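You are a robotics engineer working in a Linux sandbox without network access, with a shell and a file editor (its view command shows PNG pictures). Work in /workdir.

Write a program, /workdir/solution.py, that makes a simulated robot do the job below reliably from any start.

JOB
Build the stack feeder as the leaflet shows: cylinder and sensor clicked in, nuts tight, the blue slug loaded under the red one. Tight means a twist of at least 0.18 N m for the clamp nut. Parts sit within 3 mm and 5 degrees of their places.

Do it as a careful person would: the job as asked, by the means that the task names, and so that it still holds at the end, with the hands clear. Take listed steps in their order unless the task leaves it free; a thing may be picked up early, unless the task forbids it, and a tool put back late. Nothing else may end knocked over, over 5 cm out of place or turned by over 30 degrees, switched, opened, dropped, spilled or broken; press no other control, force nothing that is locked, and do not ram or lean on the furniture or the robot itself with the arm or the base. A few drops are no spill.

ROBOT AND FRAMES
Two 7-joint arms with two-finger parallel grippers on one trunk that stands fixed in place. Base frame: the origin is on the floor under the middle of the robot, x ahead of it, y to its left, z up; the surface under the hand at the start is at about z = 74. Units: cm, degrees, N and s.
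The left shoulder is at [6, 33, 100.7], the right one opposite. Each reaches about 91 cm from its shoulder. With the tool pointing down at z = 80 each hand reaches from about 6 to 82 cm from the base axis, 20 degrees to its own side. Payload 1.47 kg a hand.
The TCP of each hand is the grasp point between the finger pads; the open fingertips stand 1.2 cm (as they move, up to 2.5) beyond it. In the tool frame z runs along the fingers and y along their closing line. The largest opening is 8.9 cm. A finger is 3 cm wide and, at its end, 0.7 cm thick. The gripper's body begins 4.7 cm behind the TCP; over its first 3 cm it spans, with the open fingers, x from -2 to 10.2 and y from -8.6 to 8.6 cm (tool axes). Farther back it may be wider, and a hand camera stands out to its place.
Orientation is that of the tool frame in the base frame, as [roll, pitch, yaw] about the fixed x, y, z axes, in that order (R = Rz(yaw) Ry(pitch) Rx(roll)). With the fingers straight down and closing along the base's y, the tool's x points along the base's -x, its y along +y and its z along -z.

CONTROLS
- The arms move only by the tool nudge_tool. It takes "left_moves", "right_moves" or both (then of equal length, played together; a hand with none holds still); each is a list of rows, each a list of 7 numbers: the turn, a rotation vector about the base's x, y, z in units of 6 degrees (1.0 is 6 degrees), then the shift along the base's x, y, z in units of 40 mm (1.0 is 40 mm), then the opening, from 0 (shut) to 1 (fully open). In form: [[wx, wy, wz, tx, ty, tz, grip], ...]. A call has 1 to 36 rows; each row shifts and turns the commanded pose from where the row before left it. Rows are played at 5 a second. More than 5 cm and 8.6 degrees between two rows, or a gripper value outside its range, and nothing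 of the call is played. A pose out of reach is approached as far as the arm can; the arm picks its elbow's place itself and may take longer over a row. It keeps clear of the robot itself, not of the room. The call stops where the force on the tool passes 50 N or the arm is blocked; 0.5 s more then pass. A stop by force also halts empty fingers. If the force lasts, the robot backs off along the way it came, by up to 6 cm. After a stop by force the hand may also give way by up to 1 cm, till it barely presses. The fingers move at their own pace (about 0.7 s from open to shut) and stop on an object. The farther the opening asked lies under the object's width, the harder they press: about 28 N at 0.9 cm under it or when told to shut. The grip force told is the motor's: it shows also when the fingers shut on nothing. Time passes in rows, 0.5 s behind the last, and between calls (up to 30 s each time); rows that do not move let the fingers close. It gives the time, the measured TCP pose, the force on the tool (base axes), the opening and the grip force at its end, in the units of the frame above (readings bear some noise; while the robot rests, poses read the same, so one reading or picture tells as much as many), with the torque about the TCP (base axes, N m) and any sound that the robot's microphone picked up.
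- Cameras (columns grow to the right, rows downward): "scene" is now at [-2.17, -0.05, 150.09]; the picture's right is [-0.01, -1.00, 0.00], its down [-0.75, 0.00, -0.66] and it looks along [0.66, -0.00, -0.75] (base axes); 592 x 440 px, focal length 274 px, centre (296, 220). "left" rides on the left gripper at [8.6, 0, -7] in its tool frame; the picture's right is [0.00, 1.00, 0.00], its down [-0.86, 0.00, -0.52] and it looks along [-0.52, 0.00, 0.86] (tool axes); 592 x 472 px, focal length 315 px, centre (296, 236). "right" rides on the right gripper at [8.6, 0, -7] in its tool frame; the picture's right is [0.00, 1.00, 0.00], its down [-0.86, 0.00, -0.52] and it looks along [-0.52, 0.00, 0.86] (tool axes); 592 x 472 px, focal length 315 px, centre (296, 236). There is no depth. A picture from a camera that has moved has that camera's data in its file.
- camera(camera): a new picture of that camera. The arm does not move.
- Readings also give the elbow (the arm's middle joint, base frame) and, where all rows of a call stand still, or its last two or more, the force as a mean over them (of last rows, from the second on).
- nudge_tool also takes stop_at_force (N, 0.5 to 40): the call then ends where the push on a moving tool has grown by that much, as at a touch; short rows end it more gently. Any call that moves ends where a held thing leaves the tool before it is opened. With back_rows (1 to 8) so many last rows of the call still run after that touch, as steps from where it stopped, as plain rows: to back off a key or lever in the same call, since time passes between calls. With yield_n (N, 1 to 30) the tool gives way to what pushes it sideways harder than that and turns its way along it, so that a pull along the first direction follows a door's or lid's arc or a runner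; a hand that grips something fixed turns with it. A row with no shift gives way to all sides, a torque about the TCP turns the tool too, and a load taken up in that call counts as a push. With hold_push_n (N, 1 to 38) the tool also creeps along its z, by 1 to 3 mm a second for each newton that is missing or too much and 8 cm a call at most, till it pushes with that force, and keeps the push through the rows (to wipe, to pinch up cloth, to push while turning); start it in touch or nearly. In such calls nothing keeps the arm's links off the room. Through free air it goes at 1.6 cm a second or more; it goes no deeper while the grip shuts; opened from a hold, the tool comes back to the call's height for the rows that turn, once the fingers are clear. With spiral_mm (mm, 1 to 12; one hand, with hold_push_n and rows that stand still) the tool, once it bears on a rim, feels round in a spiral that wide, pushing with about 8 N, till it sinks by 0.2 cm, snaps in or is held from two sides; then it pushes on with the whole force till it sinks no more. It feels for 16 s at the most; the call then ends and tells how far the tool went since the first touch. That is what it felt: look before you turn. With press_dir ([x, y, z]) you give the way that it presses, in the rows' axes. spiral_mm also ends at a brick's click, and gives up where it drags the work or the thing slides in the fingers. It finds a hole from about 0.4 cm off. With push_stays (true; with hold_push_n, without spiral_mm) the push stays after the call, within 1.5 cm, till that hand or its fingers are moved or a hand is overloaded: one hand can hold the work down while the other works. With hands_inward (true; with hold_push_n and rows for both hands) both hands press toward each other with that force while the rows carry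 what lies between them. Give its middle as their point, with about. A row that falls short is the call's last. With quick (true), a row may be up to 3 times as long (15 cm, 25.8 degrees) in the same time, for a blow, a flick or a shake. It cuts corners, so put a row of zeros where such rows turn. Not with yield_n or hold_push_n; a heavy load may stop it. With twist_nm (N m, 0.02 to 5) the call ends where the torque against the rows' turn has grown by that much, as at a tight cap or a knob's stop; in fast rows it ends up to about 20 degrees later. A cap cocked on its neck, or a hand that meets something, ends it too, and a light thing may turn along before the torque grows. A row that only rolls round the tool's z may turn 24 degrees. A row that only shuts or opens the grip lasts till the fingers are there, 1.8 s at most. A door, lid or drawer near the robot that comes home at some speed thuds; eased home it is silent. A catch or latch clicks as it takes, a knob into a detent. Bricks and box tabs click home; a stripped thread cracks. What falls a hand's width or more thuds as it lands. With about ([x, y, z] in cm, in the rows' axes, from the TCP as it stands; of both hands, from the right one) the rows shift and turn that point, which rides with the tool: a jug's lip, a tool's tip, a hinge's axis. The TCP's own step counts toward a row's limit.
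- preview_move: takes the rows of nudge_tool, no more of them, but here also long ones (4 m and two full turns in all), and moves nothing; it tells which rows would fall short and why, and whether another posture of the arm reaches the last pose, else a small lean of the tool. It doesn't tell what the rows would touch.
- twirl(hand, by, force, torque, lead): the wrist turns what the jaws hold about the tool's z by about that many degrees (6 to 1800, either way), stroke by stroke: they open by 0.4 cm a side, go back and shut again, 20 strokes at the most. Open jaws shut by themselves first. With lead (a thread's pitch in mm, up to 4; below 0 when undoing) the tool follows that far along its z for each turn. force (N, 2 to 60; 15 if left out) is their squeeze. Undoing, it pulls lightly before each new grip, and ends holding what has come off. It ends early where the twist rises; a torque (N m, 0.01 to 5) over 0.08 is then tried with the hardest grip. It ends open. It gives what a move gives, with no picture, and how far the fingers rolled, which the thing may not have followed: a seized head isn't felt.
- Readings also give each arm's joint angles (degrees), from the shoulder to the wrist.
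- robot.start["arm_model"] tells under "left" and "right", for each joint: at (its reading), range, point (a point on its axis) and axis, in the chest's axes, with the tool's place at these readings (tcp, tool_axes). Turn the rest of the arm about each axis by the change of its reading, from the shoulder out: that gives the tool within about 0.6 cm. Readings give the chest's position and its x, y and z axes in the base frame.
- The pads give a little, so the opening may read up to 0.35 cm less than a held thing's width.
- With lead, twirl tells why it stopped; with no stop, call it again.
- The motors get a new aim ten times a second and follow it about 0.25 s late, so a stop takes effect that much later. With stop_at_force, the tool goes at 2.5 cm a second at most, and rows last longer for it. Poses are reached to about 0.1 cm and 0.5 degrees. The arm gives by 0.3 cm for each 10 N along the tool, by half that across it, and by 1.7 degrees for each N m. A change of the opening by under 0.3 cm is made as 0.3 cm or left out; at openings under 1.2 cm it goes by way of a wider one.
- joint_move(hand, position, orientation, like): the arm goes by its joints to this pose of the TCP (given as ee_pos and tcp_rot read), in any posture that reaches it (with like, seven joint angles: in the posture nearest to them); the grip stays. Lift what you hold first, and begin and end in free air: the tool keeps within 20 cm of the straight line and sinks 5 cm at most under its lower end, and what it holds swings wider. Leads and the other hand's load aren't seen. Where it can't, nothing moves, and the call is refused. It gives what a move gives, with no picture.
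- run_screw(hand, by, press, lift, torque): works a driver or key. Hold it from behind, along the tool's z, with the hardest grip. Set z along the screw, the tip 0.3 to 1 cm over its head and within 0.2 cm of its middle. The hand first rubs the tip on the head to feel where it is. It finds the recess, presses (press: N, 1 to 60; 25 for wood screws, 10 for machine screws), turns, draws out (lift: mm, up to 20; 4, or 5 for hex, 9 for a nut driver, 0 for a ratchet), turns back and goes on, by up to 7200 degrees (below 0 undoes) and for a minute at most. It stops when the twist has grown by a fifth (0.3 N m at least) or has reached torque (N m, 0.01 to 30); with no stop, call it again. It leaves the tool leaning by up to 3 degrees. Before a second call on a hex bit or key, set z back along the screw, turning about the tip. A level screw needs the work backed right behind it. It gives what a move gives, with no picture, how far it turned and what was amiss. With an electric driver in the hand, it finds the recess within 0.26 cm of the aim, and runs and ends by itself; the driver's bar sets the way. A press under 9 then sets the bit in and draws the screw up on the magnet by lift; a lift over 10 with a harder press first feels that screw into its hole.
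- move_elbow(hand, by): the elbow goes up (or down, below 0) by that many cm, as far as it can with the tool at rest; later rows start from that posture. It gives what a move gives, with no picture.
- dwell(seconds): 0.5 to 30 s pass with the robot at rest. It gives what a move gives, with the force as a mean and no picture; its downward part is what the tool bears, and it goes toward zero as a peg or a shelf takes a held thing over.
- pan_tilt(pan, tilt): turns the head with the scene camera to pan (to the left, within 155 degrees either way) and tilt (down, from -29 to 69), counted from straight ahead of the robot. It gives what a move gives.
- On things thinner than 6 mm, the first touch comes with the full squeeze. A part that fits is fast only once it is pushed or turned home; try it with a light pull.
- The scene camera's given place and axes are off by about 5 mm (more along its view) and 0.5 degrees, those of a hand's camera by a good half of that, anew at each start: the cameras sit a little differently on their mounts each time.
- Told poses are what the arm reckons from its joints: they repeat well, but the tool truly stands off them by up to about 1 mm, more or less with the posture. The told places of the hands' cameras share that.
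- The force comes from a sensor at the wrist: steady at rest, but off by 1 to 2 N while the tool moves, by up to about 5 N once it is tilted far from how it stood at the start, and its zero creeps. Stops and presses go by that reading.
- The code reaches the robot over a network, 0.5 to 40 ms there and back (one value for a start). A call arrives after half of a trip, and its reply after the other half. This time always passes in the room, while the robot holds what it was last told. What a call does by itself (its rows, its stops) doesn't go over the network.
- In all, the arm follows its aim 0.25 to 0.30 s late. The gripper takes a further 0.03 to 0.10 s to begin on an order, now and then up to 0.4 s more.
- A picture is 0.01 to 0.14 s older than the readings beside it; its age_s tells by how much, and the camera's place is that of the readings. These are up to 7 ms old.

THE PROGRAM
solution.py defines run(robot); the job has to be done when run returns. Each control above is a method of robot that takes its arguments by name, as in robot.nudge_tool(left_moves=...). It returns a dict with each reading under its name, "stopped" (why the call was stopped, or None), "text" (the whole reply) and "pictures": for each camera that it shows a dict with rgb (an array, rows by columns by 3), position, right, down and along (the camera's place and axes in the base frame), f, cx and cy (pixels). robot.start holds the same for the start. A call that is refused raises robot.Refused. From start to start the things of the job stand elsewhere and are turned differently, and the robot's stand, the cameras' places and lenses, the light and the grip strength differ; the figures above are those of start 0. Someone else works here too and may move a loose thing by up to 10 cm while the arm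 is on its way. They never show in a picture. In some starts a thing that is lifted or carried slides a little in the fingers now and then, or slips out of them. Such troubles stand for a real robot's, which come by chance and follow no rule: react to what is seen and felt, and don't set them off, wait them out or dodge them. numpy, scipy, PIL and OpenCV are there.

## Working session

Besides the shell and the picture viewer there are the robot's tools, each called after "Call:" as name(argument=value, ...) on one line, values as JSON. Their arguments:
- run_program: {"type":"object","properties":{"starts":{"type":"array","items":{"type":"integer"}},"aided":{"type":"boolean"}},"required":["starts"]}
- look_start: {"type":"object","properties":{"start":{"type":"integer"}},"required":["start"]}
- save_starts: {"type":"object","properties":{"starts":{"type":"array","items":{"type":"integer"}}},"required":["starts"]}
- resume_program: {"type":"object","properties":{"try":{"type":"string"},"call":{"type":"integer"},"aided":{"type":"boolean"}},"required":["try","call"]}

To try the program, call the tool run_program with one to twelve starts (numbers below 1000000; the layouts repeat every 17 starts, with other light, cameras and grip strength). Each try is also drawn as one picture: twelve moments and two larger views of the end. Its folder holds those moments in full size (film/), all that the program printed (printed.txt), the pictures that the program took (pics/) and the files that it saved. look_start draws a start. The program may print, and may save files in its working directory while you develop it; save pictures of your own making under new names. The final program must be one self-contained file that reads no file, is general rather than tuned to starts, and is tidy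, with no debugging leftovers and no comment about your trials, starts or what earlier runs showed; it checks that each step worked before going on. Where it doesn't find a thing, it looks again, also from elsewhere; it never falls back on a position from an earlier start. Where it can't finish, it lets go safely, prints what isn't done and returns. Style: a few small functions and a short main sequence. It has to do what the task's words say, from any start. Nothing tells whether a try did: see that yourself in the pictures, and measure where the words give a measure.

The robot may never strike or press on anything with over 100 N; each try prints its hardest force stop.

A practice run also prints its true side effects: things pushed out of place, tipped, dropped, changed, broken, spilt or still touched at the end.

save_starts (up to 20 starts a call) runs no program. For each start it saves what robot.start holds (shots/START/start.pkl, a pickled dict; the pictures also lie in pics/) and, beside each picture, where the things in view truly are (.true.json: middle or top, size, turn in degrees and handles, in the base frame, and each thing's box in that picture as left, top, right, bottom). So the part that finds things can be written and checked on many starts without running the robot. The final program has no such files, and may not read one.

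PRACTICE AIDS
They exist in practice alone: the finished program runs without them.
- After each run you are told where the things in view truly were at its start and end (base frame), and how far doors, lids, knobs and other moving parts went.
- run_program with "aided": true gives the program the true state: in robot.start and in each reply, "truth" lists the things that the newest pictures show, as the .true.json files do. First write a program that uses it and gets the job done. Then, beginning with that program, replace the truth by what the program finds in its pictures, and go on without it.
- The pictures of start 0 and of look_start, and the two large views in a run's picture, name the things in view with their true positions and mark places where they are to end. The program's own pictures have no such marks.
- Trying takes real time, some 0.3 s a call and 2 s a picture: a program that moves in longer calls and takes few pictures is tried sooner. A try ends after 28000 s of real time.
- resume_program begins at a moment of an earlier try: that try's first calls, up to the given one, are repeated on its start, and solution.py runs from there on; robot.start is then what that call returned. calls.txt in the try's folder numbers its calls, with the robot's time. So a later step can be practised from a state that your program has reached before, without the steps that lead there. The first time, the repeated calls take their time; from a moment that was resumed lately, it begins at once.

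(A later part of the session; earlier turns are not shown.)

View /workdir/v/b.png

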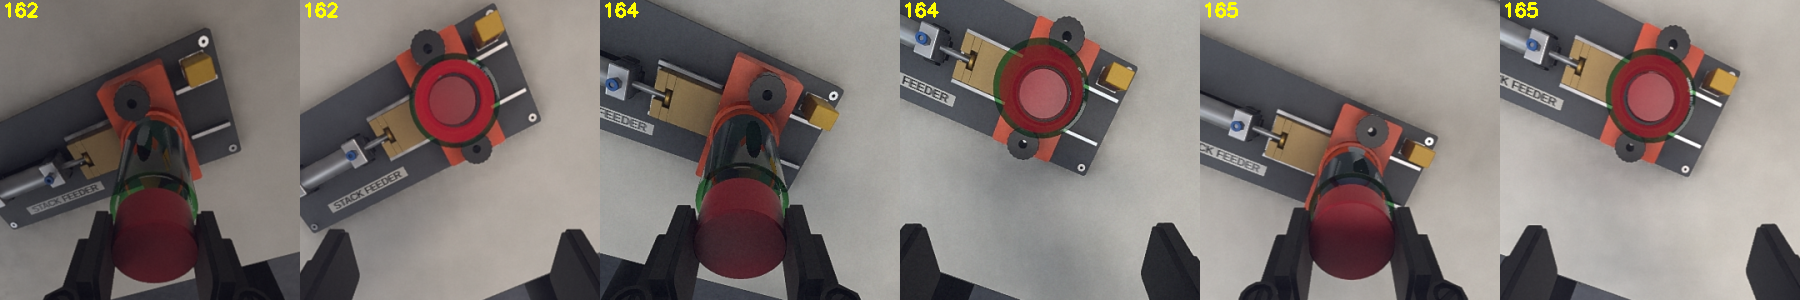

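View /workdir/v/c.png

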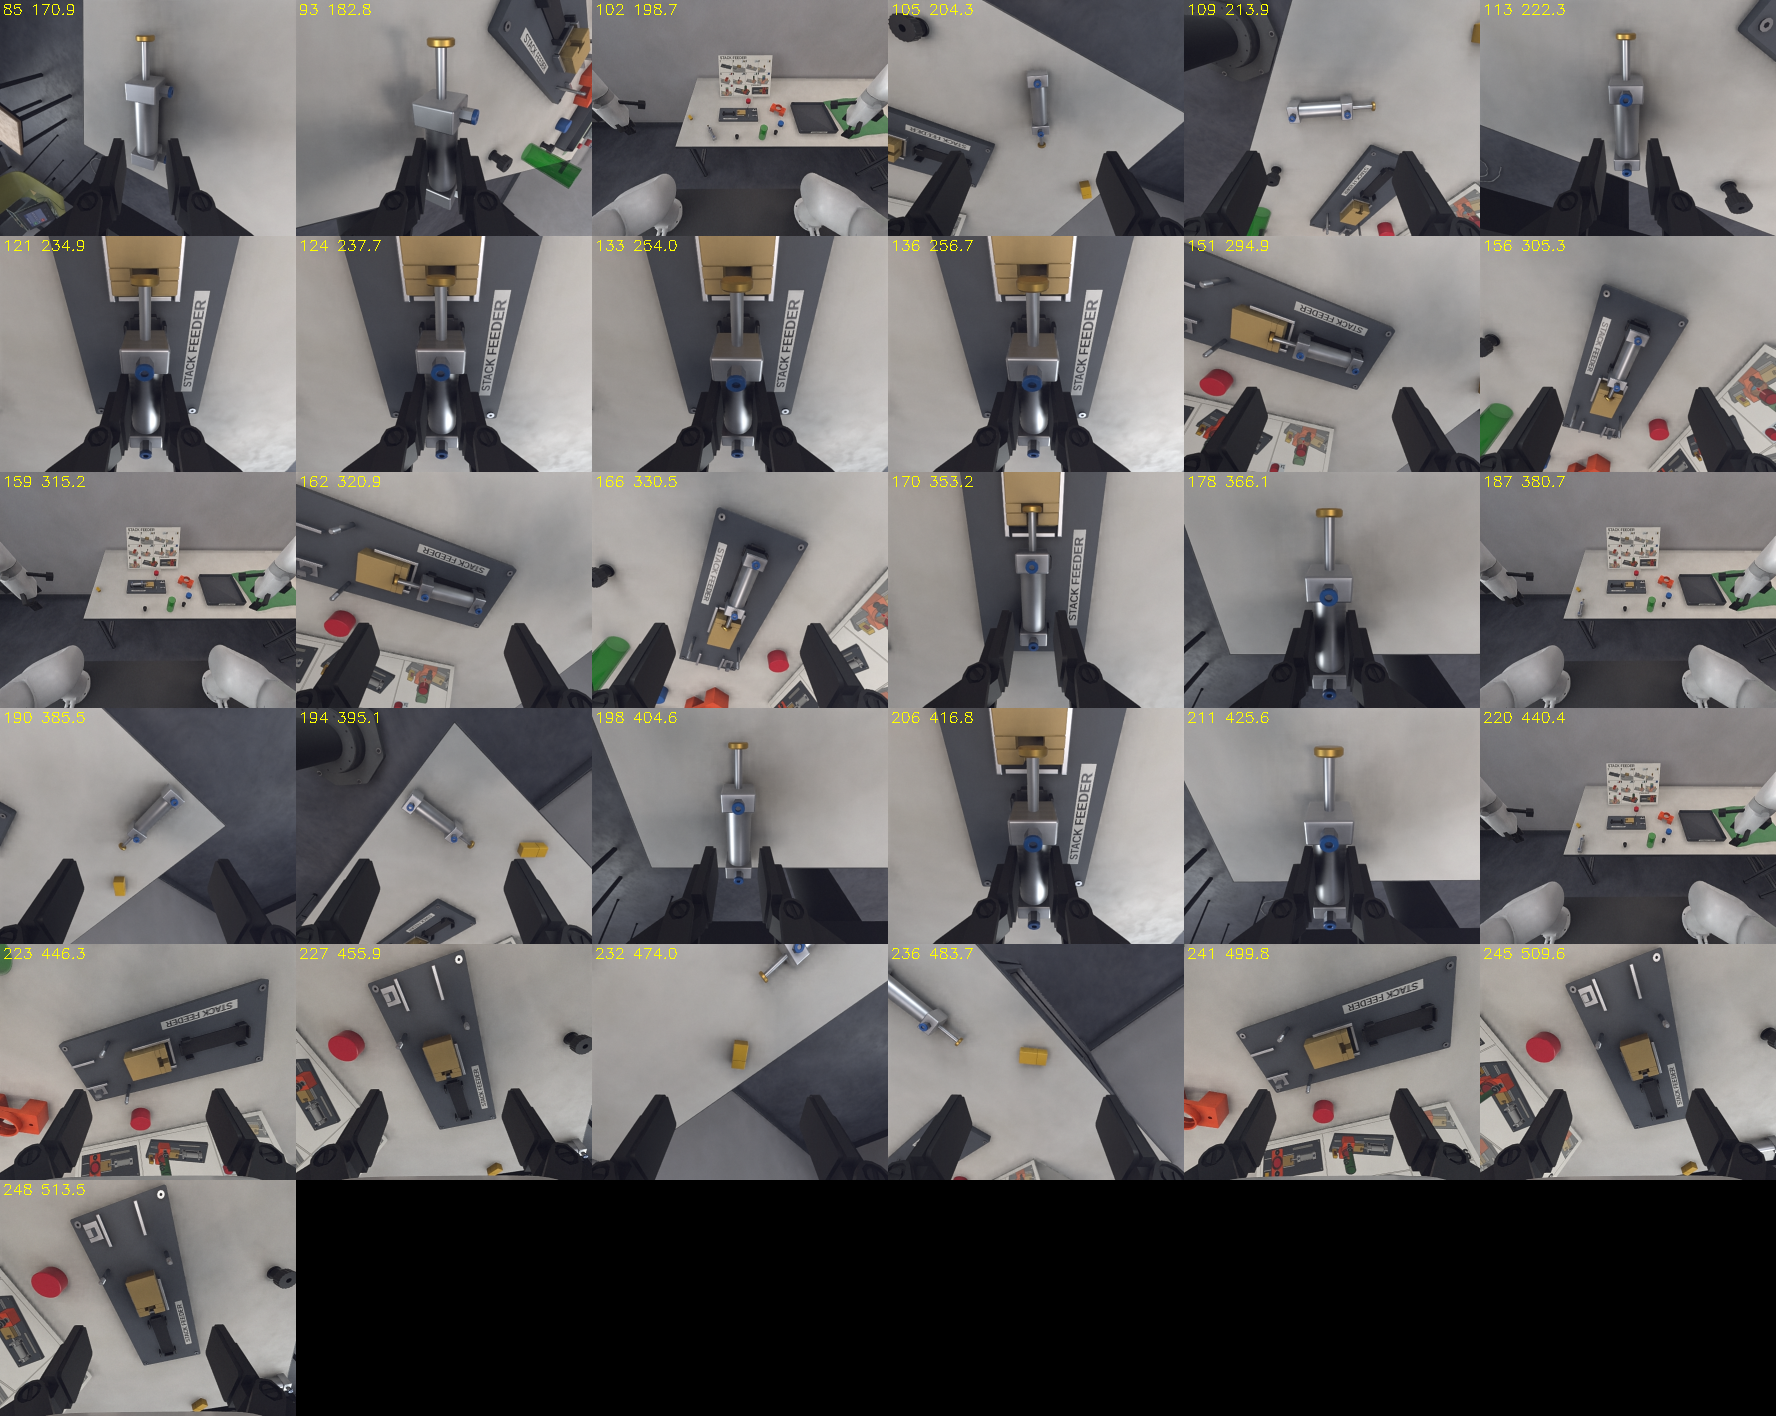

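View /workdir/v/a.png

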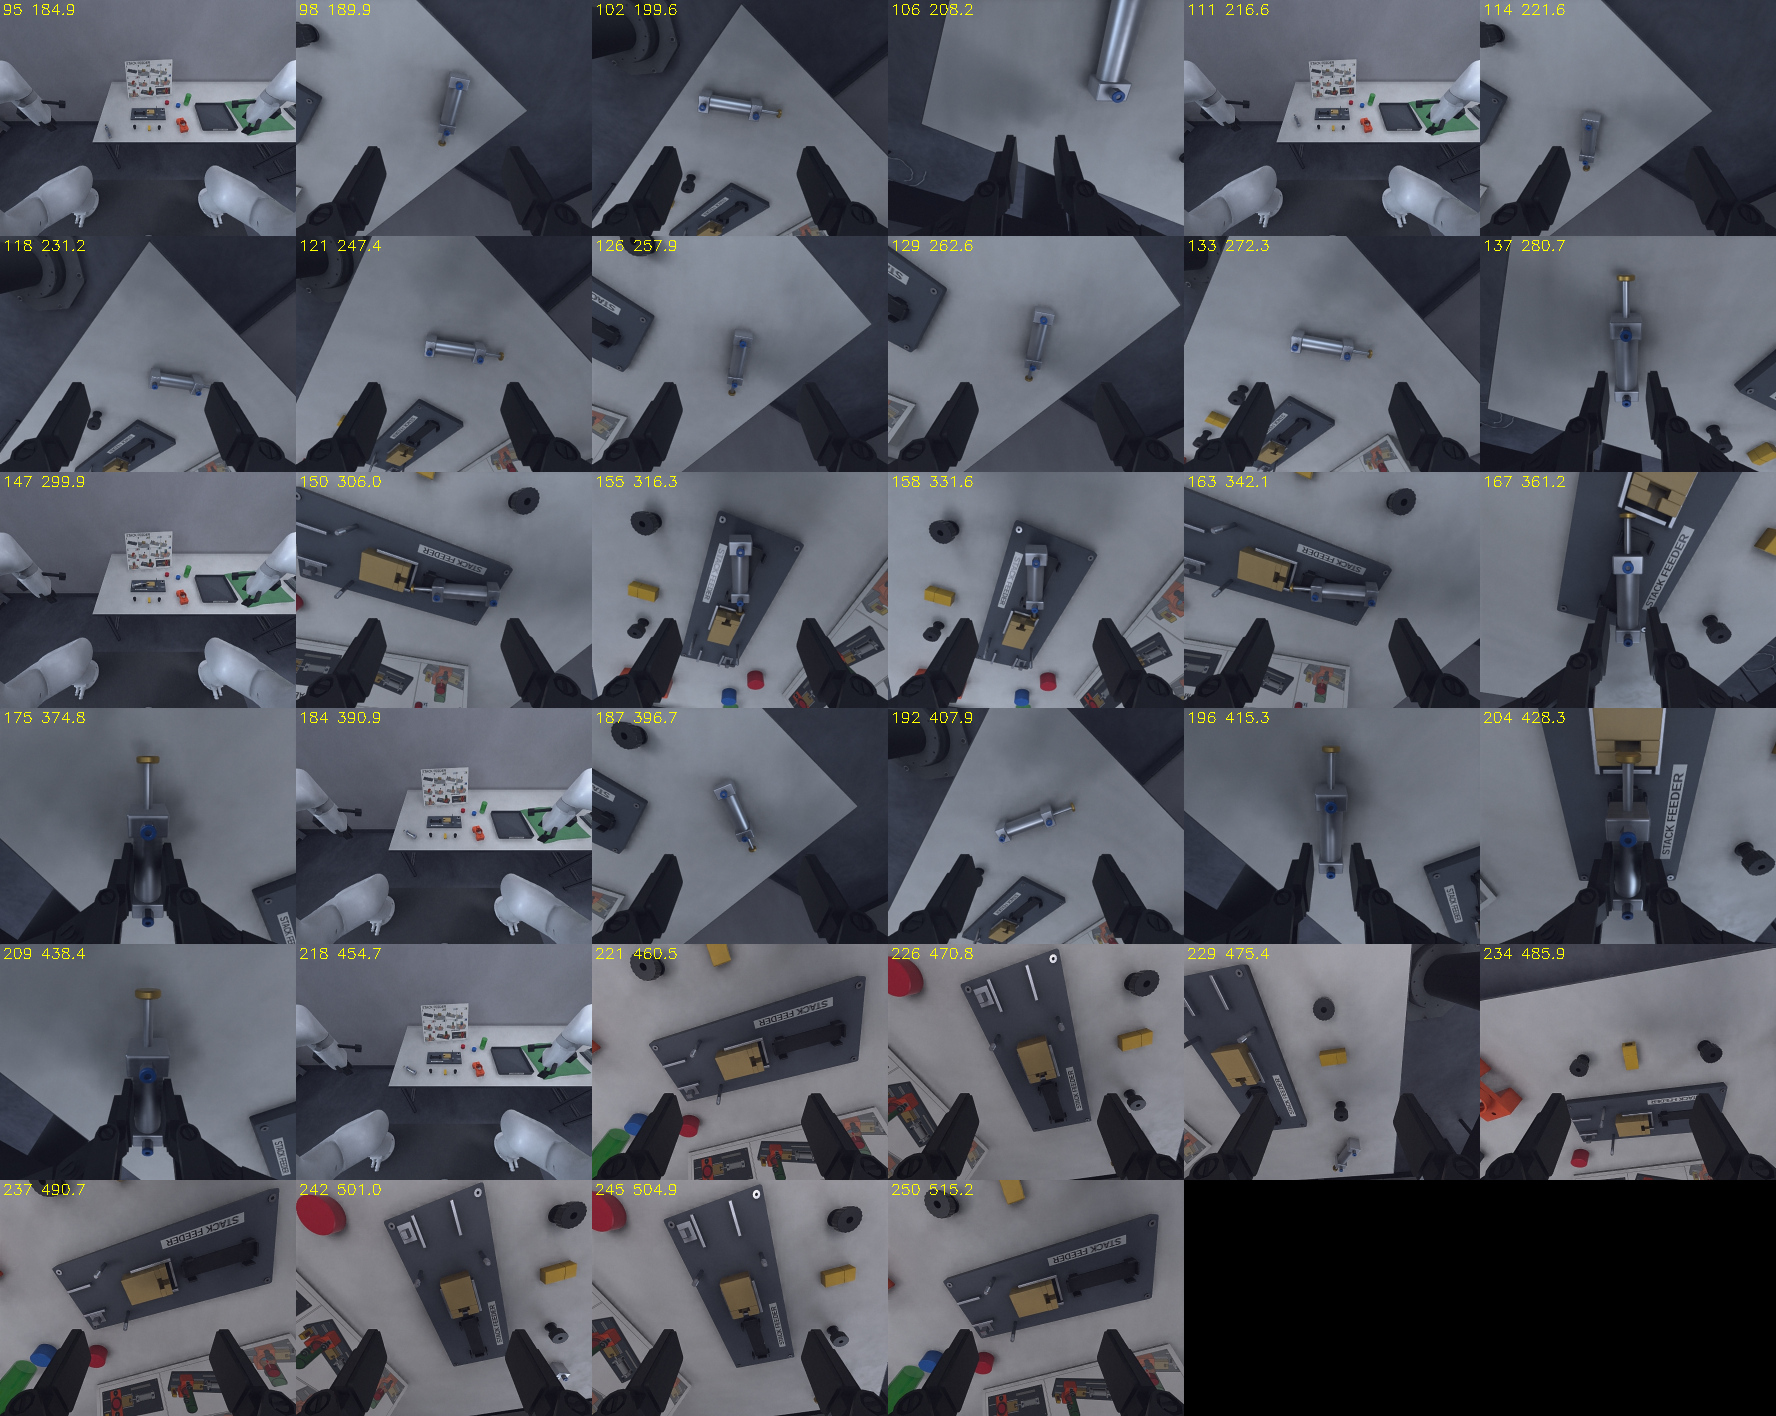

